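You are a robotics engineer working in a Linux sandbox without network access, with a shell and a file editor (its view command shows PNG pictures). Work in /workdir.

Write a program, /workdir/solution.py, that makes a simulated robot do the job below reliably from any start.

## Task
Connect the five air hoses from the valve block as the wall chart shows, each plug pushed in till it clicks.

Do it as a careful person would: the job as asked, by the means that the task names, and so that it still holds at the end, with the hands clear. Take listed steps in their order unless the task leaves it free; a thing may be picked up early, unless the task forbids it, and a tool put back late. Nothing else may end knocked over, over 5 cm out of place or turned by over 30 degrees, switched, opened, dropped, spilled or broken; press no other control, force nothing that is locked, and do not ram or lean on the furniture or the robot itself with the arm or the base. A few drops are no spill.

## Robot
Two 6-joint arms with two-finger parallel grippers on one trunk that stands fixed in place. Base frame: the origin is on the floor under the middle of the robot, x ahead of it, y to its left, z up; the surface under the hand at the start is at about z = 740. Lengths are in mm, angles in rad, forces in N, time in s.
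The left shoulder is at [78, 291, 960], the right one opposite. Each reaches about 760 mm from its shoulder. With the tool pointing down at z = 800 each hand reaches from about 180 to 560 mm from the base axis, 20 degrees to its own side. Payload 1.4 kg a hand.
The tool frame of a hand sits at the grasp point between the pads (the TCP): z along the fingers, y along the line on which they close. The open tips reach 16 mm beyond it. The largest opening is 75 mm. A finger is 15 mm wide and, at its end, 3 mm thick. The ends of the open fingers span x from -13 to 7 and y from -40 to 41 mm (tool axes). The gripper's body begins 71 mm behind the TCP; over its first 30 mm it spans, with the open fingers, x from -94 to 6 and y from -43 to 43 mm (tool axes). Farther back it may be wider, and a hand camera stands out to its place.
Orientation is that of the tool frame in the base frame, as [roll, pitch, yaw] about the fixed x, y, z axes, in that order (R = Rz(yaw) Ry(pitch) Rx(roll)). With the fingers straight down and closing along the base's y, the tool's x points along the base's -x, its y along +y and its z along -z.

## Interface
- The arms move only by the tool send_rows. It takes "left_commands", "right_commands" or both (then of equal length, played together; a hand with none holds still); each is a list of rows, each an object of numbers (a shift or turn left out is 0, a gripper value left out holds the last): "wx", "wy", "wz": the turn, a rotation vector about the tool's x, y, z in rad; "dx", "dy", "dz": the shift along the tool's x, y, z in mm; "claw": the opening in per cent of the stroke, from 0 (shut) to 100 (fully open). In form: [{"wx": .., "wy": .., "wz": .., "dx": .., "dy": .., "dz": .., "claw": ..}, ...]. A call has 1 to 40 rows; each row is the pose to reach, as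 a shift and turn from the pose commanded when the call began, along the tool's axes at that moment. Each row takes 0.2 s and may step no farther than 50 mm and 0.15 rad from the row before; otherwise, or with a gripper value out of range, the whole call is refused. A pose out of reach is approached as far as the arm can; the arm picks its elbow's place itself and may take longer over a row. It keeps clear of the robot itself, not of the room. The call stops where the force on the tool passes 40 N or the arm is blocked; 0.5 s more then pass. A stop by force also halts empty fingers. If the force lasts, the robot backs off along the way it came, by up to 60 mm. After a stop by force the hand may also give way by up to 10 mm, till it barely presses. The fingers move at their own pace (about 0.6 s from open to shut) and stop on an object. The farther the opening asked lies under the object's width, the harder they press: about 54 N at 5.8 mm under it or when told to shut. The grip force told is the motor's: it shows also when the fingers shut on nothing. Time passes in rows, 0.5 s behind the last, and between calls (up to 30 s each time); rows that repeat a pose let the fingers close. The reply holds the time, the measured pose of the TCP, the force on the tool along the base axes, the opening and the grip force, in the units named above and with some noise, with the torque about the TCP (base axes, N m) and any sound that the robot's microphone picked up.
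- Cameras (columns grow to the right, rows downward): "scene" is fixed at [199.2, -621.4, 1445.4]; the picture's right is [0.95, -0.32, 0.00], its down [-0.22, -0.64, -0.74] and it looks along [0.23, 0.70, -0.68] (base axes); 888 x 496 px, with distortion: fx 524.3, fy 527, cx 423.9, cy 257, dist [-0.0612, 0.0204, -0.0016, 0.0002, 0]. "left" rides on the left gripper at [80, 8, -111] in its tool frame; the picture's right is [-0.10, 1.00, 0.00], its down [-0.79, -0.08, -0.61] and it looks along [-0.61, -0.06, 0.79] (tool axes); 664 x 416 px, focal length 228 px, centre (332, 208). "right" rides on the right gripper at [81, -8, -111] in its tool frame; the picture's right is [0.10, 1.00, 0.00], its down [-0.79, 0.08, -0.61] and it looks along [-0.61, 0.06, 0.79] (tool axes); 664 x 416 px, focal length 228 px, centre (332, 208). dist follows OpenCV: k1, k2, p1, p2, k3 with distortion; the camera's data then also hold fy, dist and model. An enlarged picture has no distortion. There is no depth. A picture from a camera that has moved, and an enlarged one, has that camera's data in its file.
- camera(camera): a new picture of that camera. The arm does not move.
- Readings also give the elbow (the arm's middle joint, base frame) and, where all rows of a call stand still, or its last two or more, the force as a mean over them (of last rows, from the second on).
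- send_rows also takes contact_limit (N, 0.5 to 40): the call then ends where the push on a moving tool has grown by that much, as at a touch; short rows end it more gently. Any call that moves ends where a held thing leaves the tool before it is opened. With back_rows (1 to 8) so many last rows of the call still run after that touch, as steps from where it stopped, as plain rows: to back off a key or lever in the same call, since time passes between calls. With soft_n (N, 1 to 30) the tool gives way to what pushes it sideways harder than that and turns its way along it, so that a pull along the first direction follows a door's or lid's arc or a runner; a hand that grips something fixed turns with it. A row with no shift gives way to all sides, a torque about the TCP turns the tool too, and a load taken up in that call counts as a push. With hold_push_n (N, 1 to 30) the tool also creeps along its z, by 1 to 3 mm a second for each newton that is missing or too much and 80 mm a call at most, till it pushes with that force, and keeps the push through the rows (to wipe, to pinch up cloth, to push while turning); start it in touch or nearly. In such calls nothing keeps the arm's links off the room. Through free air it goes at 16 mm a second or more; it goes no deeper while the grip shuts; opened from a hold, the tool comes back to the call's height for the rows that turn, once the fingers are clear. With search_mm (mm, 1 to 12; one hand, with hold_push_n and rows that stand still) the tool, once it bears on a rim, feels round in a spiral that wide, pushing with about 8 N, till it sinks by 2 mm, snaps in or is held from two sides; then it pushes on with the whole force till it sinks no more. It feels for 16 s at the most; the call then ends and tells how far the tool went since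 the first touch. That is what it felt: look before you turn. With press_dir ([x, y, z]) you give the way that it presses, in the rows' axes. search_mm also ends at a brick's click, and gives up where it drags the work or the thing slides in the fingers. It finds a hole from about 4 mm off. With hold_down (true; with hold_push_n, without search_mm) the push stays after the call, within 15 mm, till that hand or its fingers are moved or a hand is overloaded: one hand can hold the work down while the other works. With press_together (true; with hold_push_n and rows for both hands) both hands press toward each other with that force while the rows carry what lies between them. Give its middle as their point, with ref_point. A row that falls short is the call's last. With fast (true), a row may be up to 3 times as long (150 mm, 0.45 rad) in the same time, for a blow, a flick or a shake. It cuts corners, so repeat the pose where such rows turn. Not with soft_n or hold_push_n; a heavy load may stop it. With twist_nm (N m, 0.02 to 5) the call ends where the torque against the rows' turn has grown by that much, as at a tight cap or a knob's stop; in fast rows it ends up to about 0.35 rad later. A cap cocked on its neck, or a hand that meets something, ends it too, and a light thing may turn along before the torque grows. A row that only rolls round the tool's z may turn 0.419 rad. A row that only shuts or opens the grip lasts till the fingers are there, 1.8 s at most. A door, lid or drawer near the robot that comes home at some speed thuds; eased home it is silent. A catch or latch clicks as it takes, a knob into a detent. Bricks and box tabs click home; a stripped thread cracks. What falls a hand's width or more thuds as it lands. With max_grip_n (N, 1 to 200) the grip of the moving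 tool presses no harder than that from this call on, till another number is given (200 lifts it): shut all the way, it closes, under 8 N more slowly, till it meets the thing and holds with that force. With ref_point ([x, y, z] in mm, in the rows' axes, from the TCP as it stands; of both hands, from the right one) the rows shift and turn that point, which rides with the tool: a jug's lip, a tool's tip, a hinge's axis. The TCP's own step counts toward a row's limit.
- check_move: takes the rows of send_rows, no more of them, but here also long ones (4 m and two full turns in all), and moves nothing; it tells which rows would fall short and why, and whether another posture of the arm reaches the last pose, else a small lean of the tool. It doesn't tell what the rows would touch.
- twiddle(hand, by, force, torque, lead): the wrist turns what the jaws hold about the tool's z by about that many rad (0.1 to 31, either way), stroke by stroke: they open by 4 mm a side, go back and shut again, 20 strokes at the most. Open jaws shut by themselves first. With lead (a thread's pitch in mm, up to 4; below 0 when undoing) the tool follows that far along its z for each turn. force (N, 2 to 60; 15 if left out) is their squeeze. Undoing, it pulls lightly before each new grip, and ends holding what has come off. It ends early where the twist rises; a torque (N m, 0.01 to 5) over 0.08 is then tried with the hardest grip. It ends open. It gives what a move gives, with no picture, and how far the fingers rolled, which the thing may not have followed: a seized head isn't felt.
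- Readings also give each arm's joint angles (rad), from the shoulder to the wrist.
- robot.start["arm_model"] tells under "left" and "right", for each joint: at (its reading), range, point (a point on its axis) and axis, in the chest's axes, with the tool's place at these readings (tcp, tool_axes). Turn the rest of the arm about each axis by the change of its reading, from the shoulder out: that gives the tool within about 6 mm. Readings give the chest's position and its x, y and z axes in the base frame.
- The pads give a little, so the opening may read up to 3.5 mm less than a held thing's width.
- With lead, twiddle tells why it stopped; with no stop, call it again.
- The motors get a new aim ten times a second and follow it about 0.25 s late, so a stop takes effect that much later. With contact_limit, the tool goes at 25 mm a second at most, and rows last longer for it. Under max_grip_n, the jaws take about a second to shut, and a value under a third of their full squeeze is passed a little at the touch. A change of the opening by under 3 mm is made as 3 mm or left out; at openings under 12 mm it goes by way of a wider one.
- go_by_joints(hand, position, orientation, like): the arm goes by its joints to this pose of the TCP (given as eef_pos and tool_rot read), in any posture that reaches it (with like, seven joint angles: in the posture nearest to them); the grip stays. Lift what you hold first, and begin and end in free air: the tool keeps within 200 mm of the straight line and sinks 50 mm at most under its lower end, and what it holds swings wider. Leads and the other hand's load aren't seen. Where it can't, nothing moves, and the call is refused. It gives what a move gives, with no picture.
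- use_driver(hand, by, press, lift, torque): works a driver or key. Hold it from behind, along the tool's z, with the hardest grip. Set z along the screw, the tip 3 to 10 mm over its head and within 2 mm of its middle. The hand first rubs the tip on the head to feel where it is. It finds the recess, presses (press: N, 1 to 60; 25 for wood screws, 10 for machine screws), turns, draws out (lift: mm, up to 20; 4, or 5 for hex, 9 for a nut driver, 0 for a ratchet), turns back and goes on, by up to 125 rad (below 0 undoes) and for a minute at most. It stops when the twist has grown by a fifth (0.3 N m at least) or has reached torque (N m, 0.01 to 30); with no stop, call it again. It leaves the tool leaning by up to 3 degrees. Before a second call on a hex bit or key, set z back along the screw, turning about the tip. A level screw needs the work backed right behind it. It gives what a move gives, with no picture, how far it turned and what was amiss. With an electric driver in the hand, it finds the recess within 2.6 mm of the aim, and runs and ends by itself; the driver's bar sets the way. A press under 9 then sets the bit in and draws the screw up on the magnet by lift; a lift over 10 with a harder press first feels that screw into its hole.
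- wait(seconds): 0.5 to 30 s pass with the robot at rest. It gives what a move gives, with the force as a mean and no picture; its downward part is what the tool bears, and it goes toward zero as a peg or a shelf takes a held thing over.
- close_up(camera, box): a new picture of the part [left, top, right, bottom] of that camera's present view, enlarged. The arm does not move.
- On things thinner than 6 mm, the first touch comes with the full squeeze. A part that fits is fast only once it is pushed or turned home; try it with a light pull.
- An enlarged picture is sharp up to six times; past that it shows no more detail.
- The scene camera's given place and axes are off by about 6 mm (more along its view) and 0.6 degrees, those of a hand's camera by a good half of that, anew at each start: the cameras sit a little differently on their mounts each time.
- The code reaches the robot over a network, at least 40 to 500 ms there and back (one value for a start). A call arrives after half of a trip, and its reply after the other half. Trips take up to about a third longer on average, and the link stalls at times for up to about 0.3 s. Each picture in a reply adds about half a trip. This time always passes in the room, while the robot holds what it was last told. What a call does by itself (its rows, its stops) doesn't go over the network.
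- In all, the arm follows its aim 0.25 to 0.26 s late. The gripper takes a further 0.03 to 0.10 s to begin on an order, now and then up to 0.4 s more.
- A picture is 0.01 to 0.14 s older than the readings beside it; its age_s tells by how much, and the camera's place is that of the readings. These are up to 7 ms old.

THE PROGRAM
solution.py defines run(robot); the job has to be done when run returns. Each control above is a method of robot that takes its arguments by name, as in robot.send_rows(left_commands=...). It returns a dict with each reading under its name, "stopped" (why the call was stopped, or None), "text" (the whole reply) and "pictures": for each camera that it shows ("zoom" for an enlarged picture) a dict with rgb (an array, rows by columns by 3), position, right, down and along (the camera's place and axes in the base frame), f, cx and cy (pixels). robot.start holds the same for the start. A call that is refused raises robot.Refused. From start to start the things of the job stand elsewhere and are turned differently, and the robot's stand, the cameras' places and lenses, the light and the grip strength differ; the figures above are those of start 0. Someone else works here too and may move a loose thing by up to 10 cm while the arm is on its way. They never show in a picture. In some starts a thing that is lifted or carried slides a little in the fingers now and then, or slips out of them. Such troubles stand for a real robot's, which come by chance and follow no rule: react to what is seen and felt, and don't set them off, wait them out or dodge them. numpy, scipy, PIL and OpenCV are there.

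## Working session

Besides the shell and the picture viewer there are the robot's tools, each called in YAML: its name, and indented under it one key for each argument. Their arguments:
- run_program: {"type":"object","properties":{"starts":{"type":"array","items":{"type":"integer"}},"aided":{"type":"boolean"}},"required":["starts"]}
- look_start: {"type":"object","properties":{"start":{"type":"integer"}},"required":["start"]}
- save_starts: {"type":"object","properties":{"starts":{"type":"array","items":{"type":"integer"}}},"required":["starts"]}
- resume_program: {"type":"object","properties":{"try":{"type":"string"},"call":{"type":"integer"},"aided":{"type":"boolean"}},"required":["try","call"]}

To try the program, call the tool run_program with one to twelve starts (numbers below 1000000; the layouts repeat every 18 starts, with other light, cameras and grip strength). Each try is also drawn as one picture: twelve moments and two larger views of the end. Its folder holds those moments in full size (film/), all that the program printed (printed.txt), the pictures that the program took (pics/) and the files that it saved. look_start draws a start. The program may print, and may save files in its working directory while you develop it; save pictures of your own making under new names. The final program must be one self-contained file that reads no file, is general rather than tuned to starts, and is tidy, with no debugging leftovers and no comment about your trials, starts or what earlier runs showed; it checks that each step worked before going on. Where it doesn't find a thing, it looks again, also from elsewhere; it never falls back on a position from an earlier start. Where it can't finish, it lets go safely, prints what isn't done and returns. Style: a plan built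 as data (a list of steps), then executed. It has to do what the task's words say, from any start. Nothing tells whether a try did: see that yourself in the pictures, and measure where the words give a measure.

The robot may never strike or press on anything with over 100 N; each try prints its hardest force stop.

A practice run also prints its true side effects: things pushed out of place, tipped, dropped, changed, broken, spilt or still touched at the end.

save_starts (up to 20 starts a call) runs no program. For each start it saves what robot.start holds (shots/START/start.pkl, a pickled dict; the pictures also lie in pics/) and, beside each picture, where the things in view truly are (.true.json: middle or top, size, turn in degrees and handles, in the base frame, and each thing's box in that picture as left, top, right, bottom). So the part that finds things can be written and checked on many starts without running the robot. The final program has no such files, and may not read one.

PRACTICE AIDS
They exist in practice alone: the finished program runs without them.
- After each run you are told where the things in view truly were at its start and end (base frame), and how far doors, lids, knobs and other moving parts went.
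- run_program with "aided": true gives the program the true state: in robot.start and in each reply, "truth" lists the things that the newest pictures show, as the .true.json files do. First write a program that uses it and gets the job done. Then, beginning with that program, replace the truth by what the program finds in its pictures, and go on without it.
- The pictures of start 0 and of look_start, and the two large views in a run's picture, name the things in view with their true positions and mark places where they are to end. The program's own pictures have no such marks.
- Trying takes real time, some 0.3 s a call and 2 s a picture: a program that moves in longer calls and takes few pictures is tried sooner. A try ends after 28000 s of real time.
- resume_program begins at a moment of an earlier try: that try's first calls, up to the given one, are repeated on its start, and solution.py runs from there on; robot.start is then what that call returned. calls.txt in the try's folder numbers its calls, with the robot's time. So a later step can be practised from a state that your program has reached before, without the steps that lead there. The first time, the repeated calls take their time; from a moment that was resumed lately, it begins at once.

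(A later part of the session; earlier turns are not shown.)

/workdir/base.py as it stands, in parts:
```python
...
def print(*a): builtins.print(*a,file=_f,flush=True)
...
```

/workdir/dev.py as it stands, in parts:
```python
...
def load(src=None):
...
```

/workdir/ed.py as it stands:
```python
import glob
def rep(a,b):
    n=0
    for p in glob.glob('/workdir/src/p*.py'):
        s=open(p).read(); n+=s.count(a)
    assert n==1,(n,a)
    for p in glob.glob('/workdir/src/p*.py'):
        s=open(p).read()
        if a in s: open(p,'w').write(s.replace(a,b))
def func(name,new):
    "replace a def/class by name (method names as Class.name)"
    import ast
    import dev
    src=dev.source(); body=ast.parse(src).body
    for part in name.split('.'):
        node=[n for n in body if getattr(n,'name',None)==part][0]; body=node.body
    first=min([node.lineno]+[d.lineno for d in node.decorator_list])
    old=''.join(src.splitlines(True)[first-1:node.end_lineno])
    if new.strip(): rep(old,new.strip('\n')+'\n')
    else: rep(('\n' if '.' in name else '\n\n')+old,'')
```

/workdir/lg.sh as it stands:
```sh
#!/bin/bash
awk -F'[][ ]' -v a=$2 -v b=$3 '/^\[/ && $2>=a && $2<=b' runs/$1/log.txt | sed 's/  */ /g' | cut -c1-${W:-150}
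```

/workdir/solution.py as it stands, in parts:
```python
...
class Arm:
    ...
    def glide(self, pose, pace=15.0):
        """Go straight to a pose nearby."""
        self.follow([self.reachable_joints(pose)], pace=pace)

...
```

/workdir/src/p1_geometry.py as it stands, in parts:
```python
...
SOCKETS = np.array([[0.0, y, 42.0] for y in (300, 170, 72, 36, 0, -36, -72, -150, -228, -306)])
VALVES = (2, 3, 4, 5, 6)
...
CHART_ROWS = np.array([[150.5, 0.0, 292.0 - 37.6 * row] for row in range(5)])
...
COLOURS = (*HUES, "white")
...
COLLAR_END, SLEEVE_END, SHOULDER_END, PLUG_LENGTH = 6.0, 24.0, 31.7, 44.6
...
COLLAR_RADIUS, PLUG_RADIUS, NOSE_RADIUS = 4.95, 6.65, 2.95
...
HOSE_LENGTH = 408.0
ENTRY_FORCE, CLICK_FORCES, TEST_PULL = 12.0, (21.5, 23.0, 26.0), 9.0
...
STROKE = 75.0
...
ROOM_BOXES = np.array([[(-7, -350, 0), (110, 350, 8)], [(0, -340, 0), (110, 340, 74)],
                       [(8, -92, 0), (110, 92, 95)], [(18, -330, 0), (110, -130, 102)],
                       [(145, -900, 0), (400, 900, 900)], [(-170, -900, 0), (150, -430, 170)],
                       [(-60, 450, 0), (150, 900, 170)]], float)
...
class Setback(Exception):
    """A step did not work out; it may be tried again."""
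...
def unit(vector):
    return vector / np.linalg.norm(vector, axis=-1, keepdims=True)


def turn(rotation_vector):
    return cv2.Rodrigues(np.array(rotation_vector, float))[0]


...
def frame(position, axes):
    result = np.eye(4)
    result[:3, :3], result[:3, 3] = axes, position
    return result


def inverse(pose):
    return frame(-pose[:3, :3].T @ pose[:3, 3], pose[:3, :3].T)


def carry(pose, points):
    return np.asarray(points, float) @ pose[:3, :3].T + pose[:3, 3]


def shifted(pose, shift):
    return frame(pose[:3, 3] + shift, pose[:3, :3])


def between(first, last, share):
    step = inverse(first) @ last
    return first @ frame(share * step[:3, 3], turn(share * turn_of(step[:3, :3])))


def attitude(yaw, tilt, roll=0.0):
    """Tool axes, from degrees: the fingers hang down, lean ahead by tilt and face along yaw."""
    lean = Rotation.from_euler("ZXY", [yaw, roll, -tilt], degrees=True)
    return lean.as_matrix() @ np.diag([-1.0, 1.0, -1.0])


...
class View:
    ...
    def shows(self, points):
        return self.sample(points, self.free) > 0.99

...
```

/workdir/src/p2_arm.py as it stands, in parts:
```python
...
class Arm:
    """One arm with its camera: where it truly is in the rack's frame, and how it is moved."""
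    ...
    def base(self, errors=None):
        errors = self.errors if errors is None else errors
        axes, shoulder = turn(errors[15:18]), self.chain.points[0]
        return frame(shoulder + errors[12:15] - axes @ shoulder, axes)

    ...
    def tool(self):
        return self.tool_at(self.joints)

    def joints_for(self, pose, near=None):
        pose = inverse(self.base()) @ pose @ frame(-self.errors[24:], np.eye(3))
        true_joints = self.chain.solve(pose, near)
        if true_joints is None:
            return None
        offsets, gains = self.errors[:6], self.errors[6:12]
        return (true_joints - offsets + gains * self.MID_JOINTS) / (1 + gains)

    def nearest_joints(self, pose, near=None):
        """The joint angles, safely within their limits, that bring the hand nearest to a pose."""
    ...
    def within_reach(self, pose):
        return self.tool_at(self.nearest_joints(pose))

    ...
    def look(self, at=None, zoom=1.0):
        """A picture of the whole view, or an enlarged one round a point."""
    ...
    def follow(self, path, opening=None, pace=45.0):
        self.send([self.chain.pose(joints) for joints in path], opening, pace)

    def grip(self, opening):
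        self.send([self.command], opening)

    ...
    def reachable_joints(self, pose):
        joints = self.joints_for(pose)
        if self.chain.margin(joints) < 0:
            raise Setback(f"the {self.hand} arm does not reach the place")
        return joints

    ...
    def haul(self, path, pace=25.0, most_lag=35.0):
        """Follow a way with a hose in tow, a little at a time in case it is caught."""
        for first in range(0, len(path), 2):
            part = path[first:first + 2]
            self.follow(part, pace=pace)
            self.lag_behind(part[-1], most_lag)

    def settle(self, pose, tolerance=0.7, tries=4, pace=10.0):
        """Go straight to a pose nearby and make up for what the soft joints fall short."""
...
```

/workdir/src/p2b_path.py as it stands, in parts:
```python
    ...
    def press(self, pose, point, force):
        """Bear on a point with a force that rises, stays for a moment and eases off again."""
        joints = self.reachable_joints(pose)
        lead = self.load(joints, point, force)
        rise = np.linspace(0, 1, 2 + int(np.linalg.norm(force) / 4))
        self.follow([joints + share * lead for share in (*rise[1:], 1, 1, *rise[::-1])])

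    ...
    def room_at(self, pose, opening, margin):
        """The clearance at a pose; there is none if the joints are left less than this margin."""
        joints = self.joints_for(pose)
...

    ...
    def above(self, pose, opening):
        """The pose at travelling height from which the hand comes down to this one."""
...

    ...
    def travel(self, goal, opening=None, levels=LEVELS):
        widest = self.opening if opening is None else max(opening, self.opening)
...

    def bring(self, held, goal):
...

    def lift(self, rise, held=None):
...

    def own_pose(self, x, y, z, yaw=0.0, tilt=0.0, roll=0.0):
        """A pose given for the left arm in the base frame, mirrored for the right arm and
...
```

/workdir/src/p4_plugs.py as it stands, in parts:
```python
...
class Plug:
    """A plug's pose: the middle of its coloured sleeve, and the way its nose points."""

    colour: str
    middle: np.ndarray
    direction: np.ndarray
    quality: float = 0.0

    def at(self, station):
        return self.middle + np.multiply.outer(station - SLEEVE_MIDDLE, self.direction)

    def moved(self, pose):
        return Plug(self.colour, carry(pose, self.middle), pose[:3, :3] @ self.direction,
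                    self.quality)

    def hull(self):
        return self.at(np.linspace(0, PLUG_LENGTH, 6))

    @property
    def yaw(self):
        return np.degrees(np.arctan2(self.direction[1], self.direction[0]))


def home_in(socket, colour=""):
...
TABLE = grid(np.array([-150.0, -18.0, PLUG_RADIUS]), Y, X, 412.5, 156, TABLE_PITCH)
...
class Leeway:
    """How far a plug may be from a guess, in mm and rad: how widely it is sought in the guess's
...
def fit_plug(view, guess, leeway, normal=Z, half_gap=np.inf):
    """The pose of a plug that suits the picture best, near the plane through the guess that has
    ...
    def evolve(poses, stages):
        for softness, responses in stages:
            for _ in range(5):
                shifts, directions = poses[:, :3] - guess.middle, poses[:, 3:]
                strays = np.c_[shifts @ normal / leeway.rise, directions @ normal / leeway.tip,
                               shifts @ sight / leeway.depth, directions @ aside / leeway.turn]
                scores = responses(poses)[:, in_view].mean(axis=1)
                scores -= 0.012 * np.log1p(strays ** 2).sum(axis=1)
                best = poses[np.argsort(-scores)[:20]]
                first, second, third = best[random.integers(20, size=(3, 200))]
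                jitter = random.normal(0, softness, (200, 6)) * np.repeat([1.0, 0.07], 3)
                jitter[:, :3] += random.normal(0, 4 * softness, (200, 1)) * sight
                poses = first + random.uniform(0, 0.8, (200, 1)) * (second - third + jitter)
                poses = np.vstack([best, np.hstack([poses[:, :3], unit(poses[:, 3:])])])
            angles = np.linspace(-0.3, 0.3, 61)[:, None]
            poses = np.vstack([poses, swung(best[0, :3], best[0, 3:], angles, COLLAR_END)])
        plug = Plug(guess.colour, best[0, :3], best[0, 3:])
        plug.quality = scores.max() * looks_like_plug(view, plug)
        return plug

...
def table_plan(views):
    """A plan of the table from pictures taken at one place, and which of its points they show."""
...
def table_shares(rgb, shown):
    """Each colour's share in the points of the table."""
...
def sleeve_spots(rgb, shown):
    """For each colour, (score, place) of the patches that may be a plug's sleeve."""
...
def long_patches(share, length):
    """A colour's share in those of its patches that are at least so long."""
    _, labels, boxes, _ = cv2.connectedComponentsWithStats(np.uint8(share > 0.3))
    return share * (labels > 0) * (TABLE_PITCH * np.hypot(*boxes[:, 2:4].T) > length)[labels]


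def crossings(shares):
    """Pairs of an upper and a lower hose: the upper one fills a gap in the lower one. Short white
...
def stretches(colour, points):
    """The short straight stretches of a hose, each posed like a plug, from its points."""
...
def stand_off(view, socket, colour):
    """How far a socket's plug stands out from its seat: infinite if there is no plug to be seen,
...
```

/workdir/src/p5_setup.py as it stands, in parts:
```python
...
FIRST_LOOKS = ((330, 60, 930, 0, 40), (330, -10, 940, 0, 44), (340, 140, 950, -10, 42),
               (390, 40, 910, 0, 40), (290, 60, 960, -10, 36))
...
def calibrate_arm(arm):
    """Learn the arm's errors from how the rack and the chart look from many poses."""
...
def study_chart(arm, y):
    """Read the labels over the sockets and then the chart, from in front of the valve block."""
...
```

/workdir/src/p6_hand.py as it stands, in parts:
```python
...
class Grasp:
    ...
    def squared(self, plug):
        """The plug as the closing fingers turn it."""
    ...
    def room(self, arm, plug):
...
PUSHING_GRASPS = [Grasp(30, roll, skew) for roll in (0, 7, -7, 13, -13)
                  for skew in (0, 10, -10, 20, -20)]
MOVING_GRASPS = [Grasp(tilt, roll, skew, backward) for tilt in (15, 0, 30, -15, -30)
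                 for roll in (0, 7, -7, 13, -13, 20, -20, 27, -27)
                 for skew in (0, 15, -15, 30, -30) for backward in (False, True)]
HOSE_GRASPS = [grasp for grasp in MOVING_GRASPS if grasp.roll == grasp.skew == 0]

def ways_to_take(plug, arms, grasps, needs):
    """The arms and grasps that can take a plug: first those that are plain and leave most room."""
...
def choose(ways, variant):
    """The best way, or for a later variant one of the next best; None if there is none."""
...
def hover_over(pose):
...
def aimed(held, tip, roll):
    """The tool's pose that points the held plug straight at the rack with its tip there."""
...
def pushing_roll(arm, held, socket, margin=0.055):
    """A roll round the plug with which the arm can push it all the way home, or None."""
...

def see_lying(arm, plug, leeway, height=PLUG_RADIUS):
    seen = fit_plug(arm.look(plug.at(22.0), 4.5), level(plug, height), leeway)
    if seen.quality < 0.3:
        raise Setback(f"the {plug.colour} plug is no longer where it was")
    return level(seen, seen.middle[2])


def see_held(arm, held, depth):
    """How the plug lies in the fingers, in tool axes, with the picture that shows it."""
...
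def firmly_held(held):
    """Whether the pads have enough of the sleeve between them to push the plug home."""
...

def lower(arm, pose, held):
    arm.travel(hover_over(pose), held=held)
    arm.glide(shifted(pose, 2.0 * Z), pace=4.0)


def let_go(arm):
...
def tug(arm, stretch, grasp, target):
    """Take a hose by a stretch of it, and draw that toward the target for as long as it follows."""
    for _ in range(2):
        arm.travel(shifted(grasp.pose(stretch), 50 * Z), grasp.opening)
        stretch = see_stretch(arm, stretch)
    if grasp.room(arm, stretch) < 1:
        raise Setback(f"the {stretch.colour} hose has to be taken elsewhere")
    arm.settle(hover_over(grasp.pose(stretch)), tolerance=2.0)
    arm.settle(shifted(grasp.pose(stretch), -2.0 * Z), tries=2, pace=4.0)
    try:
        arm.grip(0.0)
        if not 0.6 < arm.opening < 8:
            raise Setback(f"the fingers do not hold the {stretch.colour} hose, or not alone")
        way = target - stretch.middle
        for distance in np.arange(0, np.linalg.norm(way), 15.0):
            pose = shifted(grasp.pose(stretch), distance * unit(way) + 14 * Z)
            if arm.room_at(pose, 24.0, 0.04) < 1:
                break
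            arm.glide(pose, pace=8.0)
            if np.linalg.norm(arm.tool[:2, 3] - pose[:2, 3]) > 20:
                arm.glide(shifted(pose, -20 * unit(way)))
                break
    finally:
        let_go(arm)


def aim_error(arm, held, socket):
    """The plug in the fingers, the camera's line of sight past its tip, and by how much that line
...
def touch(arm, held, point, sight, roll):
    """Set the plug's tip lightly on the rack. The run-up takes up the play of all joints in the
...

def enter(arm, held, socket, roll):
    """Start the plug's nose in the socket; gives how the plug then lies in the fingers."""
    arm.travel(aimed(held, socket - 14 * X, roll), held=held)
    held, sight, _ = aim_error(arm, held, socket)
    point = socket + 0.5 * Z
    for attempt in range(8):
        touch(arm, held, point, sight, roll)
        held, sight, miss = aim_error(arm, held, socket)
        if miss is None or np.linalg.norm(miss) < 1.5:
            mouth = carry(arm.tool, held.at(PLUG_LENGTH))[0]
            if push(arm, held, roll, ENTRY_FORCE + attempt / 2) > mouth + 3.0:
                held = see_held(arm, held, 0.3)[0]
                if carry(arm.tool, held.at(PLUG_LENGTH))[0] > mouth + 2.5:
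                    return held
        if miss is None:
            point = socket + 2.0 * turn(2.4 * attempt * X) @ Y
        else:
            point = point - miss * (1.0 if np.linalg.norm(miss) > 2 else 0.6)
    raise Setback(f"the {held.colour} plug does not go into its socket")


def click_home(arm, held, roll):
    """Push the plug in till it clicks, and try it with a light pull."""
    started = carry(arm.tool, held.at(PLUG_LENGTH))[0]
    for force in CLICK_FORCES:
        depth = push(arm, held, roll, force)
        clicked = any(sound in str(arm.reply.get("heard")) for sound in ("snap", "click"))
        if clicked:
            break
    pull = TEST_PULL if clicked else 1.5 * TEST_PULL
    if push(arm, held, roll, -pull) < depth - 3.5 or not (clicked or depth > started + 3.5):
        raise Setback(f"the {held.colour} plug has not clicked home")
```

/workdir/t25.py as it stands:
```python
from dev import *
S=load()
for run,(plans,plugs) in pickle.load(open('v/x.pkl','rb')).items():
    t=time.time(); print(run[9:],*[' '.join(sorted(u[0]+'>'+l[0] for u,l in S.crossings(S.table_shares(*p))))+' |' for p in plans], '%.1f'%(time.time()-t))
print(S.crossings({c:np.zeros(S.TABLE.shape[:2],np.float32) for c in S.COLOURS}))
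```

```bash
cd /workdir && sed -i 's/connectedComponentsWithStats(np.uint8(share > 0.3))/connectedComponentsWithStats(np.uint8(share > 0.5))/' src/p4_plugs.py && python t25.py && cat > e6.py <<'E'
from ed import *
rep('''    """A plug's pose: the middle of its coloured sleeve, and the way its nose points."""
''','''    """A plug's pose: the middle of its coloured sleeve, and the way its nose points. A plug that
    was seen also has the quality of that match and the way from it to the camera."""
''')
rep('''    quality: float = 0.0

    def at(''','''    quality: float = 0.0
    sight: np.ndarray = None

    def at(''')
rep('''        return Plug(self.colour, carry(pose, self.middle), pose[:3, :3] @ self.direction,
                    self.quality)
''','''        return Plug(self.colour, carry(pose, self.middle), pose[:3, :3] @ self.direction)

    def at_height(self, height):
        """The level plug at this height that would have shown in the same place."""
        middle = self.middle + (height - self.middle[2]) / self.sight[2] * self.sight
        return replace(self, middle=middle, direction=unit(self.direction * (1, 1, 0)))
''')
rep('''        plug = Plug(guess.colour, best[0, :3], best[0, 3:])
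''','''        plug = Plug(guess.colour, best[0, :3], best[0, 3:], sight=unit(view.eye - best[0, :3]))
''')
rep('''HOSE_GRASPS = [grasp''','''SEATING_GRASPS = [grasp for grasp in PUSHING_GRASPS if grasp.skew == 0]
HOSE_GRASPS = [grasp''')
func('level','')
func('see_lying','''
def steadied(plug):
    """A plug that seems nearly level is taken to be so."""
    return plug.at_height(plug.middle[2]) if abs(plug.direction[2]) < 0.2 else plug


def seek(arm, plug):
    """The plug as seen from above. Where it hangs in other hoses, it is higher up than it seemed
    from afar, and it may slope."""
    view = arm.look(plug.at_height(20.0).at(22.0), 3.5)
    guesses = [(plug, Leeway(14.0, 0.5))]
    guesses += [(plug.at_height(height), Leeway(14.0, 0.6, 8.0, 0.6)) for height in (19, 31, 43)]
    best = plug = replace(plug, quality=0.0)
    for guess, leeway in guesses:
        if best.quality < 0.5:
            best = max(best, fit_plug(view, guess, leeway), key=lambda seen: seen.quality)
    if best.quality < 0.4:
        raise Setback(f"the {plug.colour} plug is no longer where it was")
    return steadied(best)


def see_again(arm, plug, leeway):
    """The plug as seen from close by, or as it was before if the fingers or a hose hide it."""
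    upward = unit(Z - plug.direction[2] * plug.direction)
    seen = fit_plug(arm.look(plug.at(22.0), 4.5), plug, leeway, upward)
    return steadied(seen) if seen.quality > 0.35 else plug
''')
func('pick','''
def close_on(arm, plug, grasp):
    """Shut the fingers on a plug; gives how it should then lie in them. Fingers that come down on
    a hose beside it spread to roll that hose away."""
    arm.travel(hover_over(grasp.pose(plug)), grasp.opening)
    plug = see_again(arm, plug, Leeway(8.0, 0.3))
    pose = grasp.pose(plug)
    if arm.room_at(pose, grasp.opening, 0.02) < 0.5:
        raise Setback(f"the {plug.colour} plug has to be taken another way")
    trim = np.zeros(3)
    for attempt in range(3):
        arm.settle(between(pose, hover_over(pose), 0.5), tolerance=1.3)
        if arm.opening > grasp.opening + 3:
            arm.grip(max(grasp.opening - 3, 18.0))
        arm.settle(shifted(pose, trim - 3.0 * Z), tries=2, pace=2.5)
        rise = np.clip(arm.tool[2, 3] - pose[2, 3], 0.0, 2.0) * (attempt == 0)
        plug = see_again(arm, replace(plug, middle=plug.middle + rise * Z), Leeway(6.0, 0.2, 1.5))
        pose = grasp.pose(plug)
        error = arm.tool[:3, 3] - pose[:3, 3]
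        if attempt == 2 or (abs(error @ plug.direction) < 2.2 and abs(error @ pose[:3, 1]) < 4.0
                            and error[2] < 2.0):
            break
        trim = np.clip(trim - 0.7 * error * (1, 1, 0), -3, 3)
        if error[2] >= 2.0 and arm.room_at(pose, grasp.opening + 14, 0.0) > 1:
            arm.grip(grasp.opening + 14)
    held = grasp.squared(plug).moved(inverse(arm.tool))
    held.middle[1] = held.direction[1] = 0.0
    arm.grip(0.0)
    if arm.opening < 9:
        arm.grip(grasp.opening)
        raise Setback(f"the fingers have missed the {plug.colour} plug")
    return held


def pick(arm, plug, grasp):
    """Take a loose plug up; gives how it lies in the fingers."""
    arm.travel(arm.above(hover_over(grasp.pose(plug)), grasp.opening), grasp.opening)
    held = close_on(arm, seek(arm, plug), grasp)
    arm.lift(40.0, held)
    return see_held(arm, held, 2.0)[0]
''')
func('lower','''
def lower(arm, pose, held):
    arm.bring(held, hover_over(pose))
    arm.follow([arm.reachable_joints(shifted(pose, 2.0 * Z))], pace=4.0)
''')
rep('''        way = target - stretch.middle
        for distance in np.arange(0, np.linalg.norm(way), 15.0):
            pose = shifted(grasp.pose(stretch), distance * unit(way) + 14 * Z)
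            if arm.room_at(pose, 24.0, 0.04) < 1:
                break
            arm.glide(pose, pace=8.0)
            if np.linalg.norm(arm.tool[:2, 3] - pose[:2, 3]) > 20:
                arm.glide(shifted(pose, -20 * unit(way)))
                break
''','''        way = target - stretch.middle
        poses = (shifted(grasp.pose(stretch), distance * unit(way) + 14 * Z)
                 for distance in np.arange(0, np.linalg.norm(way), 8.0))
        poses = itertools.takewhile(lambda pose: arm.room_at(pose, 24.0, 0.04) > 1, poses)
        with contextlib.suppress(Setback):
            arm.haul([arm.joints_for(pose) for pose in poses], 9.0, 20.0)
''')
rep('''        arm.travel(shifted(grasp.pose(stretch), 50 * Z), grasp.opening)
''','''        arm.travel(arm.above(grasp.pose(stretch), grasp.opening), grasp.opening)
''')
rep('''    arm.settle(hover_over(grasp.pose(stretch)), tolerance=2.0)
''','''    arm.travel(hover_over(grasp.pose(stretch)))
    arm.settle(hover_over(grasp.pose(stretch)), tolerance=2.0)
''')
func('push','''
def tip_of(arm, held):
    return carry(arm.tool, held.at(PLUG_LENGTH))


def push(arm, held, roll, force):
    """Push or pull the plug along its axis; gives how far its tip then stands inside the rack."""
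    tip = tip_of(arm, held)
    with contextlib.suppress(Setback):
        arm.press(aimed(held, tip + 5 * (force > 0) * X, roll), tip, force * X)
    return tip_of(arm, held)[0]
''')
func('enter','''
def enter(arm, held, socket, roll):
    """Start the plug's nose in the socket; gives how the plug then lies in the fingers."""
    arm.bring(held, aimed(held, socket - 14 * X, roll))
    held, sight, _ = aim_error(arm, held, socket)
    trim = 0.5 * Z
    for attempt in range(9):
        touch(arm, held, socket + trim, sight, roll)
        held, sight, miss = aim_error(arm, held, socket)
        mouth = tip_of(arm, held)
        if miss is None and np.linalg.norm((mouth - socket)[1:]) > 5:
            miss = (mouth - socket) * (0, 1, 1)
        if miss is None or np.linalg.norm(miss) < 1.5:
            if push(arm, held, roll, ENTRY_FORCE + attempt / 2) > max(mouth[0] + 3.0, 1.0):
                held = see_held(arm, held, 0.3)[0]
                if tip_of(arm, held)[0] > mouth[0] + 2.5:
                    return held
        if miss is None:
            miss = (mouth - socket) * (0, 1, 1) + 2.0 * turn(2.4 * attempt * X) @ Y
        trim = trim - miss * (1.0 if np.linalg.norm(miss) > 2 else 0.6) - min(mouth[0] + 3, 0) * X
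        if np.linalg.norm(trim) > 35:
            break
    raise Setback(f"the {held.colour} plug does not go into its socket")
''')
rep('''        raise Setback(f"the {held.colour} plug has not clicked home")
''','''        raise Setback(f"the {held.colour} plug has not clicked home")


def insert(arm, held, socket, roll):
    """Push the plug home, or else draw it back; one that then sticks in the socket is let go."""
    try:
        click_home(arm, enter(arm, held, socket, roll), roll)
    except Setback:
        arm.follow([arm.nearest_joints(shifted(arm.tool, -25 * X), arm.joints)], pace=5.0)
        if tip_of(arm, held)[0] > 0:
            arm.follow([arm.joints])
            let_go(arm)
        raise


def press_home(arm, plug, grasp, gap):
    """Take hold of a plug that stands out of its socket by a gap, and push it in again."""
    try:
        held = see_held(arm, close_on(arm, plug, grasp), 2.0)[0]
        if gap > 3.0:
            click_home(arm, held, grasp.roll)
        else:
            push(arm, held, grasp.roll, CLICK_FORCES[1])
    finally:
        let_go(arm)
''')
E
python e6.py
```

```text
12 r>w r>y | r>w r>y | 1.1
13 w>y | r>g w>y | 1.2
15 b>r b>w | b>r | 1.1
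19 w>b y>b | w>b y>b | 1.0
21 b>g b>r b>w b>y | b>g b>r b>w b>y | 1.3
22 b>r r>y | b>r b>w r>y | 1.1
27 b>w g>r w>g w>r w>y | w>g w>r w>y | 1.1
28 w>b | w>b | 1.0
32 b>w b>y w>b w>g w>r | b>w b>y w>b w>g w>r w>y | 1.5
8 b>w w>b w>y | w>b w>y | 1.2
set()
```

```bash
cd /workdir && W=130 ./lg.sh 029_start21 321 335 | grep -v "fit\|held" | head -40; echo; W=130 ./lg.sh 029_start8 856 870 | grep -v "fit\|held" | head -30
```

```text
[321 503] r 18 [ -55.04 -170.82 47.38] lead [ 19. 9. 5. -38. -65. -3.] w 12.2 F [-2.4, -4.7, 3.2]
[322 503] hole None tip [-11.67 -22.96 -1.26]
[322 503] miss None []
[323 507] r 10 [ -51.06 -171.24 39.98] lead [ 5. 15. -26. -93. -45. 8.] w 12.2 F [-6.7, -2.7, 3.2]
[324 507] hole None tip [ -7.16 -20.74 -4.57]
[324 507] miss None []
[325 511] r 11 [ -50.99 -176.77 36.84] lead [ -5. 3. 0. -32. -27. 4.] w 12.2 F [2.5, 0.3, 1.3]
[325 511] push 12.0 depth -7.1 None
[326 514] r 10 [ -51. -170.52 38.73] lead [ 6. 12. -23. -98. -50. 10.] w 11.8 F [-9.4, -6.4, 1.7]
[327 514] hole None tip [ -6.99 -20.93 -5.52]
[327 514] miss None []
[328 517] r 11 [ -51.14 -176.1 35.5 ] lead [ -6. 2. -0. -30. -26. 3.] w 11.8 F [1.0, 0.5, 1.9]
[328 517] push 12.5 depth -7.1 None
[329 520] r 10 [ -51.29 -170.55 40.65] lead [ 4. 12. -21. -96. -37. 7.] w 11.8 F [-1.0, -1.5, 1.4]
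[330 520] hole None tip [ -7.24 -21.08 -3.98]
[330 520] miss None []
[331 524] r 11 [ -51.03 -173.93 36.9 ] lead [ -5. -2. 6. -32. -11. 1.] w 11.8 F [-1.0, 1.4, 2.6]
[331 524] push 13.0 depth -7.0 None
[332 527] r 10 [ -50.49 -165.98 37.49] lead [ 2. 12. -25. -81. -27. 7.] w 11.8 F [-8.8, -3.5, 4.5]
[333 527] hole [ 0. -0.55 0.94] tip [ -6.46 -16.06 -7.38]
[333 527] miss [ 0. -14.97 -10.19] []
[334 530] r 10 [ -51.19 -158.42 44.85] lead [ 7. 6. -20. -101. -47. 7.] w 11.8 F [-6.1, -4.5, 1.5]
[335 530] hole [0. 2.78 1.08] tip [-7.1 -8.86 -0.44]
[335 530] miss [ 0. -11.18 -3.65] []

[856 1467] r 21 [ -51.49 -213.82 53.99] lead [-14. 11. 2. 3. 47. -8.] w 12.2 F [-0.3, 2.2, 1.2]
[857 1467] hole [ 0. -2.19 0.16] tip [-15.6 16.51 1.26]
[857 1467] miss [ 0. 20.31 -5.31] []
[858 1471] r 10 [ -38.37 -215.34 49.35] lead [-19. 9. -23. -22. 41. -19.] w 12.2 F [-1.0, 2.0, -1.1]
[859 1471] hole [ 0. -2.06 1.18] tip [-1.61 13.71 -0.05]
[859 1471] miss [ 0. 15.88 -1.71] []
[860 1474] r 10 [ -38.3 -227.44 51.2 ] lead [-20. 6. -18. -27. 59. -20.] w 12.2 F [-9.4, 2.1, 1.4]
[861 1474] hole [ 0. -3.11 0.63] tip [-1.61 1.92 1.67]
[861 1474] miss [0. 5.15 0.55] []
[862 1478] r 10 [ -36.92 -232.14 51.16] lead [-20. 5. -16. -24. 59. -22.] w 12.2 F [-5.4, 2.4, -0.7]
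[863 1478] hole [ 0. -3.25 0.88] tip [-0.18 -2.75 2.13]
[863 1478] miss [0. 0.51 1.2 ] []
[864 1482] r 11 [ -32.42 -227.91 50.65] lead [ -0. 2. -10. 16. 13. -17.] w 12.2 F [-3.5, -0.2, -0.5]
[864 1482] push 13.0 depth 4.3 None
[866 1487] r 15 [ -30.78 -226.86 51.19] lead [ -0. 11. -14. 3. 9. -11.] w 12.2 F [3.8, 1.6, -0.2]
[866 1487] push 21.5 depth 6.0 None
[867 1490] reply send_rows ['heard: snap'] 
[867 1490] r 15 [ -26.97 -226.21 50.38] lead [ -1. 5. -16. 20. 1. -10.] w 12.2 F [-4.0, -1.9, -0.4]
[867 1490] push 23.0 depth 9.8 snap
[868 1493] r 9 [ -26.72 -227.25 50.94] lead [ 4. 3. -7. 8. 3. -11.] w 12.2 F [2.6, 0.2, -1.0]
[868 1493] push -9.0 depth 10.1 None
[869 1494] r 1 [ -26.72 -227.07 50.86] lead [ 3. 3. -6. 7. 2. -10.] w 24.1 F [0.7, 0.1, 0.7]
[870 1496] r 4 [ -35.7 -228.51 81.26] lead [ 5. -5. 2. 0. 5. 5.] w 24.1 F [-2.1, -2.0, -1.0]
[870 1496] DONE white 8
```

```bash
cd /workdir && cat > e7.py <<'E'
from ed import *
rep(" else 0.6) - min(mouth[0] + 3, 0) * X"," else 0.6)")
func('seek','''
def seek(arm, plug):
    """The plug as seen from above. Where it hangs in other hoses, it is higher up than it seemed
    from afar, and it may slope."""
    view = arm.look(plug.at_height(20.0).at(22.0), 3.5)
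    fits = [fit_plug(view, plug, Leeway(14.0, 0.5))]
    if fits[0].quality < 0.5:
        fits += [fit_plug(view, plug.at_height(height), Leeway(14.0, 0.6, 8.0, 0.6))
                 for height in (19, 31, 43)]
    best = max(fits, key=lambda fit: fit.quality)
    if best.quality < 0.4:
        raise Setback(f"the {plug.colour} plug is no longer where it was")
    return steadied(best)
''')
E
python e7.py; cat > src/p7_job.py <<'E'


# ---------------------------------------------------------------- the job

# Where a hand looks from when a plug is not seen from the sides, as in FIRST_LOOKS.
TABLE_LOOKS = ((320, 250, 930, 0, -12), (320, 60, 930, 0, -12), (330, 420, 900, 0, -20),
               (330, 150, 900, -40, 10), (330, 330, 900, 40, 10))
# Where a hand looks at a seated plug from: its place beside the socket, and its tilt.
SEAT_LOOKS = (((-35, 0, 100), 5), ((-75, 0, 90), 20), ((-45, 35, 100), 5), ((-45, -35, 100), 5))
SEATED_GAP = 0.65
# A connected hose arches out from the rack as far as ARCH_X; plugs are laid aside beyond OPEN_X.
ARCH_X, OPEN_X = -130.0, -160.0


@dataclass(frozen=True)
class End:
    """One end of a hose with its socket; the other end belongs in the socket named mate."""

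    colour: str
    socket: int
    mate: int

    def __str__(self):
        return f"the {self.colour} hose at its {'valve' if self.socket in VALVES else 'port'}"

    def other(self):
        return End(self.colour, self.mate, self.socket)

    def ranked(self, plugs):
        """The hose's loose plugs, first the one that lies on this socket's side."""
        side = SOCKETS[self.socket, 1] - SOCKETS[self.mate, 1]
        return sorted(plugs, key=lambda plug: -side * plug.middle[1])

    def overhangs(self, place):
        """Whether a place lies so close under the socket that its plug would bar the way."""
        return place[0] > -70 and abs(place[1] - SOCKETS[self.socket, 1]) < 55

    def depth_in_arch(self, place):
        """How far a place lies within the arch that the connected hose will make."""
        right, left = sorted(SOCKETS[[self.socket, self.mate], 1])
        return max(0.0, place[0] - ARCH_X) * (right - 40 < place[1] < left + 40)


@dataclass
class Load:
    """A plug that a hand goes to take, and whether it is wanted out of the arches' way."""

    arm: Arm
    grasp: Grasp
    plug: Plug
    end: End
    aside: bool = False


class Bench:
    """Both arms, and what is known of the hoses."""

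    def __init__(self, robot):
        self.arms = [Arm(robot, hand) for hand in ("left", "right")]
        self.seated, self.tried, self.checked = {}, set(), set()
        self.spots, self.clutter, self.crossings = {}, {}, set()
        self.load, self.tugged = None, []

    def note(self, end, seated):
        """Note whether an end is in its socket; the hands keep off it and the hose behind it."""
        self.seated.pop(end.socket, None)
        if seated:
            self.seated[end.socket] = end.colour
        corners = np.array([(-70, -PLUG_RADIUS, -PLUG_RADIUS), (0, PLUG_RADIUS, PLUG_RADIUS)])
        for arm in self.arms:
            arm.boxes = np.array([*ROOM_BOXES, *(SOCKETS[i] + corners for i in self.seated)])

    def park(self, but=None):
        for arm in sorted(self.arms, key=lambda arm: arm.reading[2, 3]):
            if arm is not but:
                arm.park()

    def nearer_first(self, point):
        return sorted(self.arms, key=lambda arm: arm.side * (arm.base()[1, 3] - point[1]))

    def pushers(self, socket):
        """The arms that can push a plug into the socket."""
        plug = home_in(SOCKETS[socket])
        held = plug.moved(inverse(PUSHING_GRASPS[0].pose(plug)))
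        return [arm for arm in self.nearer_first(plug.middle)
                if pushing_roll(arm, held, SOCKETS[socket], 0.085) is not None]

    def persist(self, action, attempts):
        """Try an action till it works; after each setback the hands let go and withdraw."""
        troubles = Setback, self.arms[0].robot.Refused
        for attempt in range(attempts):
            try:
                return action(attempt)
            except troubles as trouble:
                reason = str(trouble)
            for tidy_up in (self.put_down, self.park):
                with contextlib.suppress(*troubles):
                    tidy_up()
        raise Setback(reason)

    # Finding loose plugs.

    def survey(self, arms, sharp=False):
        """Note what lies on the table, and where plugs may be, as these arms see it."""
        self.spots = {colour: [] for colour in COLOURS}
        for arm in arms:
            views = [arm.look((x, arm.side * y, 0), 2.6)
                     for x in (-250, -80) for y in (260, 70)] if sharp else [arm.look()]
            plan, eye = table_plan(views), views[0].eye
            shares = table_shares(*plan)
            if sharp:
                self.crossings |= crossings(shares)
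            for colour, spots in sleeve_spots(*plan).items():
                self.clutter.setdefault(colour, []).append(TABLE[shares[colour] > 0.3])
                self.spots[colour] += [
                    (score - 1e-4 * np.linalg.norm(place - eye), place, arm)
                    for score, place in spots
                    if all(np.linalg.norm(np.cross(home_in(SOCKETS[socket]).middle - eye,
                                                   unit(place - eye))) > 13
                           for socket in self.seated)]

    def survey_from_sides(self, sharp=False):
        self.park()
        self.clutter = {}
        if sharp:
            self.crossings = set()
        self.survey(self.arms, sharp)

    def gaps(self, places):
        """How far each of these places of a plug lies from the hoses of other colours."""
        others = [points for colour, seen in self.clutter.items() if colour != places[0].colour
                  for points in seen]
        return cKDTree(np.vstack(others)).query([place.hull() for place in places])[0].min(axis=1)

    def identify(self, colour, count, found=(), where=lambda place: True):
        """Look closely at the likely spots of a colour till so many plugs are known."""
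        found = list(found)
        spots = sorted((spot for spot in self.spots[colour] if where(spot[1])),
                       key=lambda spot: -spot[0])
        for _, place, arm in spots[:8]:
            if len(found) < count and all(np.linalg.norm(place - plug.middle) > 16
                                          for plug in found):
                plug = fit_plug(arm.look(place, 6), Plug(colour, place, X), Leeway(7.0, np.pi))
                plug = plug.at_height(PLUG_RADIUS)
                if plug.quality > (0.43 if colour == "white" else 0.35) and all(
                        np.linalg.norm(plug.middle - other.middle) > 12 for other in found):
                    found.append(plug)
        return found

    def loose_plugs(self, colour):
        """The hose's loose plugs; looks from other places too if the last survey shows none."""
        count = 2 - list(self.seated.values()).count(colour)
        found = self.identify(colour, count)
        for index, (look, arm) in enumerate(itertools.product(TABLE_LOOKS, self.arms)):
            if len(found) == count or (found and index >= 4):
                break
            with contextlib.suppress(Setback):
                arm.travel(arm.own_pose(*look))
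                self.survey([arm])
                found = self.identify(colour, count, found)
            arm.park()
        return found

    # Moving loose plugs.

    def resting_pose(self, load):
        """Where to lay a plug down: near, in the open, and handy for the arm that plugs it in. One
        that is laid aside is also drawn on a little, which straightens its hose."""
        plug, end = load.plug, load.end
        places = [Plug(plug.colour, np.array([x, y, PLUG_RADIUS]), turn(yaw * Z) @ X)
                  for x in np.arange(-250, OPEN_X if load.aside else -80, 20)
                  for y in range(-340, 341, 20) for yaw in np.radians(np.arange(-120, 121, 30))]
        if end.mate in self.seated:
            anchor = SOCKETS[end.mate] - 70 * X
            places = [place for place in places
                      if np.linalg.norm(place.at(-30.0) - anchor) < HOSE_LENGTH - 90]
        wanted = plug.middle + 30 * load.aside * plug.direction
        costs = [np.linalg.norm(place.middle - wanted) + 12 * max(0.0, 26 - gap)
                 + 150 * np.linalg.norm(place.direction - plug.direction)
                 for place, gap in zip(places, self.gaps(places))]
        upright, pushers = replace(load.grasp, roll=0.0, skew=0.0), self.pushers(end.socket)
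        for index in np.argsort(costs):
            if upright.room(load.arm, places[index]) > 15 and any(
                    all(replace(PUSHING_GRASPS[0], skew=skew).room(pusher, places[index]) > 15
                        for skew in (-15, 15)) for pusher in pushers):
                return upright.pose(places[index])
        return load.grasp.pose(plug)

    def take_up(self, load):
        self.load = load
        self.checked.clear()
        return pick(load.arm, load.plug, load.grasp)

    def put_down(self):
        """Lay down the plug that a hand holds, if any, and lift that hand clear. If its hose does
        not let it get to a better place, it goes back to where it was taken."""
        if self.load is None:
            return
        load, self.load = self.load, None
        taken = load.grasp.pose(load.plug)
        held = load.plug.moved(inverse(taken))
        try:
            if 3 < load.arm.opening < 14.5:
                lower(load.arm, self.resting_pose(load), held)
        except Setback:
            lower(load.arm, shifted(taken, 8 * Z), held)
        finally:
            let_go(load.arm)

    def move(self, plug, end, variant, aside=False):
        """Lay a plug where it is easy to take; tells whether a hand could get at it."""
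        arms = self.nearer_first(plug.middle)
        way = choose(ways_to_take(plug, arms, MOVING_GRASPS, (8.0, 4.0, 2.0)), variant)
        if way:
            self.take_up(Load(*way, plug, end, aside))
            self.put_down()
        return bool(way)

    def lay_aside(self, others, in_the_way, variant):
        """Move those plugs of the other hoses into the open that lie in the way."""
        self.survey_from_sides()
        loose = {other.colour: other for other in others if other.socket not in self.seated}
        for other in reversed(loose.values()):
            for _ in range(2):
                where = functools.partial(in_the_way, other.colour)
                plugs = self.identify(other.colour, 1, where=where)
                if not (plugs and self.move(plugs[0], other, variant, aside=True)):
                    break
                self.survey_from_sides()

    def draw_out(self, end, stuck):
        """Pull a hose into the open, so that a plug that is hidden or out of reach follows it. The
        hose is taken near that plug, away from other hoses, and each time at a new place."""
        self.survey_from_sides(sharp=True)
        seen = stretches(end.colour, np.vstack(self.clutter[end.colour]))
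        if not seen:
            raise Setback(f"the {end.colour} hose is not to be seen")
        middles, anchor = np.array([stretch.middle for stretch in seen]), SOCKETS[end.mate]
        costs = (np.linalg.norm(middles - stuck[0].at(-80.0), axis=1) if stuck
                 else -np.linalg.norm(middles - anchor, axis=1))
        costs += 8 * np.maximum(0.0, 12 - self.gaps(seen))
        for place in self.tugged:
            costs += 4 * np.maximum(0.0, 50 - np.linalg.norm(middles - place, axis=1))
        for index in np.argsort(costs):
            arms = self.nearer_first(middles[index])
            for arm, grasp in ways_to_take(seen[index], arms, HOSE_GRASPS, (6.0,)):
                self.tugged.append(middles[index])
                self.checked.clear()
                target = np.array([-220.0, (anchor[1] + middles[index, 1]) / 2, PLUG_RADIUS])
                return tug(arm, seen[index], grasp, target)
        raise Setback(f"no part of the {end.colour} hose is in reach")

    # Plugs and sockets.

    def plug_in(self, plug, end, variant):
        """Take the plug and push it home; tells whether it lay so that this could be done. A hose
        that runs under a connected one is first drawn out in front, so as not to wind round it."""
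        arms, socket = self.pushers(end.socket), SOCKETS[end.socket]
        way = choose(ways_to_take(plug, arms, PUSHING_GRASPS, (8.0, 4.0)), variant)
        if not way:
            return False
        arm, held = way[0], self.take_up(Load(*way, plug, end))
        roll = pushing_roll(arm, held, socket)
        if roll is None or not firmly_held(held):
            raise Setback(f"the {end.colour} plug cannot be pushed as it lies in the fingers")
        if any((colour, end.colour) in self.crossings for colour in self.seated.values()):
            with contextlib.suppress(Setback):
                arm.bring(held, arm.within_reach(frame((-200, socket[1], 110), attitude(0, 10))))
        self.tried.add(end.socket)
        insert(arm, held, socket, roll)
        self.load = None
        try:
            let_go(arm)
        finally:
            self.note(end, True)
        return True

    def gap_at(self, end):
        """How far the plug in a socket stands out from its seat; infinite if there is none."""
        socket, seen = SOCKETS[end.socket], False
        arm = self.nearer_first(socket)[0]
        self.park(but=arm)
        for shift, tilt in SEAT_LOOKS:
            arm.travel(arm.within_reach(frame(socket + shift, attitude(0, tilt))), STROKE)
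            gap = stand_off(arm.look(socket - 12 * X, 6), socket, end.colour)
            if gap is not None and gap < np.inf:
                return gap
            seen |= gap is None
        return 0.0 if seen else np.inf

    def reseat(self, end, gap, variant):
        plug = home_in(SOCKETS[end.socket] - gap * X, end.colour)
        self.note(end, False)
        try:
            ways = ways_to_take(plug, self.pushers(end.socket), SEATING_GRASPS, (1.0,))
            way = choose(ways, variant)
            if not way:
                raise Setback(f"the {end.colour} plug stands out of its socket, out of reach")
            arm, grasp = way
            self.park(but=arm)
            self.checked.clear()
            press_home(arm, plug, grasp, gap)
        finally:
            self.note(end, True)

    # The three kinds of step. Later attempts take the plugs in other ways.

    def make_room(self, end, others, attempt):
        """Lay aside the plugs of hoses that lie on this one, or lie where it will arch."""
        def in_the_way(colour, place):
            if (end.colour, colour) in self.crossings:
                return False
            over = (colour, end.colour) in self.crossings
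            return place[0] > OPEN_X + 15 if over else end.depth_in_arch(place) > 0

        self.survey_from_sides(sharp=True)
        self.lay_aside(others, in_the_way, attempt)

    def connect(self, end, others, attempt):
        """Find a loose plug of the hose and push it into the socket."""
        if end.socket in self.tried and self.gap_at(end) < np.inf:
            return self.note(end, True)
        self.tried.discard(end.socket)
        self.lay_aside(others * (attempt < 3), lambda _, place: end.overhangs(place), attempt)
        for moves in range(3):
            plugs = end.ranked(self.loose_plugs(end.colour))
            for plug in plugs:
                if (moves or attempt % 3 < 2) and self.plug_in(plug, end, attempt // 2):
                    return None
                if self.move(plug, end, attempt):
                    break
            else:
                self.draw_out(end, plugs)
                raise Setback(f"no loose {end.colour} plug is in sight and reach")
            self.survey_from_sides()
        raise Setback(f"the {end.colour} plug does not stay where it can be taken")

    def check(self, end, _, attempt):
        """See that a plug is still right home, and push it in again if it stands out."""
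        gap = self.gap_at(end)
        self.note(end, gap < np.inf)
        if SEATED_GAP < gap < np.inf:
            self.reseat(end, gap, attempt)
            gap = self.gap_at(end)
        if gap > SEATED_GAP:
            raise Setback(f"the {end.colour} plug is not home in its socket")
        self.checked.add(end.socket)


@dataclass(frozen=True)
class Step:
    """One item of the plan: what is done for which end of a hose, and how often it is tried."""

    action: object
    end: End
    attempts: int

    def is_due(self, bench):
        if self.action is Bench.check:
            return self.end.socket in bench.seated.keys() - bench.checked
        return self.end.socket not in bench.seated


def get_ready(bench):
    """Calibrate both arms and read the chart; gives each hose's end at its port."""
    for arm in bench.arms:
        bench.persist(lambda _: bench.park(), 3)
        bench.persist(lambda _, arm=arm: calibrate_arm(arm), 3)
    bench.persist(lambda _: bench.park(), 3)
    reader = bench.nearer_first(CHART_ROWS[2])[0]
    chart = bench.persist(lambda attempt: study_chart(reader, 25.0 * reader.side * attempt), 4)
    return [End(colour, port, valve) for colour, valve, port in chart]


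def best_order(hoses, plugs, crossed):
    """The order in which the hoses hinder each other least. A hose should come after those that
    lie on it, unless they can be laid aside, and before those that will arch over it."""
    def nearness(hose):
        return np.mean([plug.middle[0] for plug in plugs[hose.colour]] or [0.0])

    def hindrance(earlier, later):
        covered = (later.colour, earlier.colour) in crossed
        near_rack = all(plug.middle[0] > OPEN_X for plug in plugs[earlier.colour])
        return (covered * (1 if near_rack else 3)
                + sum(earlier.depth_in_arch(plug.middle) for plug in plugs[later.colour]) / 30
                + max(0.0, nearness(later) - nearness(earlier)) / 200)

    return min(itertools.permutations(hoses),
               key=lambda order: sum(itertools.starmap(hindrance, itertools.combinations(order, 2))))


def make_plan(bench, hoses):
    """The list of steps. Of a hose's ends the port's comes first, unless that drags the other end
    along. Two hoses that are twisted together are first drawn apart by their ports' ends."""
    def drag(end):
        return max([HOSE_LENGTH, *(np.linalg.norm(plug.middle - SOCKETS[end.socket])
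                                   for plug in end.ranked(plugs[end.colour])[1:])])

    def twisted(*pair):
        return set(itertools.permutations(hose.colour for hose in pair)) <= bench.crossings

    bench.survey_from_sides(sharp=True)
    bench.survey_from_sides()
    plugs = {colour: bench.identify(colour, 2) for colour in COLOURS}
    plan = []
    for hose in best_order(hoses, plugs, bench.crossings):
        ends = [other for other in hoses if twisted(hose, other)]
        ends += sorted((hose, hose.other()), key=drag)
        plan += [Step(Bench.make_room, hose.other(), 3)]
        plan += [Step(Bench.connect, end, 6) for end in ends]
    ends = sorted({step.end for step in plan}, key=lambda end: end.socket)
    return [*dict.fromkeys(plan), *(Step(Bench.check, end, 2) for end in ends)]


def execute(bench, plan):
    """Work through the plan, coming back to what failed; gives the ends left undone, and why."""
    ends = list(dict.fromkeys(step.end for step in plan))
    reasons = dict.fromkeys(ends, "it could not be checked")
    for step in plan * 4:
        if step.is_due(bench):
            others = [end for end in ends if end.colour != step.end.colour]
            try:
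                bench.persist(functools.partial(step.action, bench, step.end, others), step.attempts)
            except Setback as setback:
                reasons[step.end] = str(setback)
    return {end: reason for end, reason in reasons.items() if end.socket not in bench.checked}


def run(robot):
    bench = Bench(robot)
    try:
        hoses = get_ready(bench)
        plan = bench.persist(lambda _: make_plan(bench, hoses), 3)
        undone = execute(bench, plan)
    except Setback as setback:
        undone = {"all five hoses": str(setback)}
    with contextlib.suppress(Setback):
        bench.persist(lambda _: bench.park(), 3)
    for what, reason in undone.items():
        print(f"Not done: {what} ({reason}).")
    if not undone:
        print("All five hoses are connected as the chart shows.")
E
cat > t26.py <<'E'
from dev import *
S=load()
hoses=[S.End(c,p,v) for c,v,p in (('blue',3,0),('white',6,8),('yellow',2,7),('red',5,1),('green',4,9))]
for run,(plans,plugs) in pickle.load(open('v/x.pkl','rb')).items():
    cr=set().union(*[S.crossings(S.table_shares(*p)) for p in plans])
    P={c:[p for p in plugs if p.colour==c] for c in S.COLOURS}
    print(run[9:],[h.colour[0] for h in S.best_order(hoses,P,cr)],sorted(u[0]+'>'+l[0] for u,l in cr))
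    print('    ',{c[0]:[tuple(int(x) for x in p.middle[:2]) for p in P[c]] for c in P})
E
python t26.py
```

```text
12 ['b', 'r', 'w', 'y', 'g'] ['r>w', 'r>y']
     {'r': [(-193, -118), (-194, -133)], 'y': [(-155, -132), (-225, 287)], 'g': [(-279, -301), (-263, 124)], 'b': [(-51, -198), (-40, 227)], 'w': [(-132, 178), (-131, 195)]}
13 ['b', 'w', 'y', 'r', 'g'] ['r>g', 'w>y']
     {'r': [(-186, 211), (-272, -192)], 'y': [(-122, 276), (-159, -141)], 'g': [(-175, -298), (-271, 115)], 'b': [(-84, -297), (-38, 123)], 'w': [(-93, -137), (-166, 283)]}
15 ['r', 'b', 'w', 'y', 'g'] ['b>r', 'b>w']
     {'r': [(-101, -354), (-39, 80)], 'y': [(-167, -287), (-149, 141)], 'g': [(-218, 305), (-272, -119)], 'b': [(-63, -156), (-112, 269)], 'w': [(-113, -129)]}
19 ['w', 'y', 'b', 'r', 'g'] ['w>b', 'y>b']
     {'r': [(-192, -280), (-205, 153)], 'y': [(-165, 113)], 'g': [(-204, 314), (-264, -115)], 'b': [(-156, -216), (-77, 206)], 'w': [(-127, 258), (-82, -165)]}
21 ['w', 'b', 'y', 'r', 'g'] ['b>g', 'b>r', 'b>w', 'b>y']
     {'r': [(-169, -341), (-174, 90)], 'y': [(-149, 213), (-130, -224)], 'g': [(-219, 300), (-214, -131)], 'b': [(-268, 32)], 'w': [(-120, -193), (-55, 238)]}
22 ['b', 'w', 'r', 'y', 'g'] ['b>r', 'b>w', 'r>y']
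     {'r': [(-203, -117), (-97, 296)], 'y': [(-194, 292), (-143, -132)], 'g': [(-257, -258), (-254, 168)], 'b': [(-151, 230), (-41, -181)], 'w': [(-92, -118)]}
27 ['b', 'w', 'y', 'g', 'r'] ['b>w', 'g>r', 'w>g', 'w>r', 'w>y']
     {'r': [(-194, 176), (-214, -256)], 'y': [(-184, 303), (-145, -128)], 'g': [(-217, 102), (-113, -314)], 'b': [(-72, 97)], 'w': [(-265, 9)]}
28 ['b', 'w', 'y', 'r', 'g'] ['w>b']
     {'r': [(-209, 199), (-157, -226)], 'y': [(-167, 330), (-149, -100)], 'g': [(-186, -293), (-242, 128)], 'b': [(-112, 292), (-59, -132)], 'w': [(-110, 174)]}
32 ['b', 'w', 'y', 'r', 'g'] ['b>w', 'b>y', 'w>b', 'w>g', 'w>r', 'w>y']
     {'r': [(-235, -258), (-185, 165)], 'y': [(-147, -76), (-146, -93)], 'g': [(-265, -122), (-194, 300)], 'b': [(-144, 291), (-79, -143)], 'w': [(-252, -8), (-125, -179)]}
8 ['b', 'w', 'y', 'r', 'g'] ['b>w', 'w>b', 'w>y']
     {'r': [(-183, 252), (-211, -176)], 'y': [(-140, 117)], 'g': [(-249, 163), (-281, -266)], 'b': [(-88, -144), (-90, -157)], 'w': [(-116, -240), (-159, 125)]}
```

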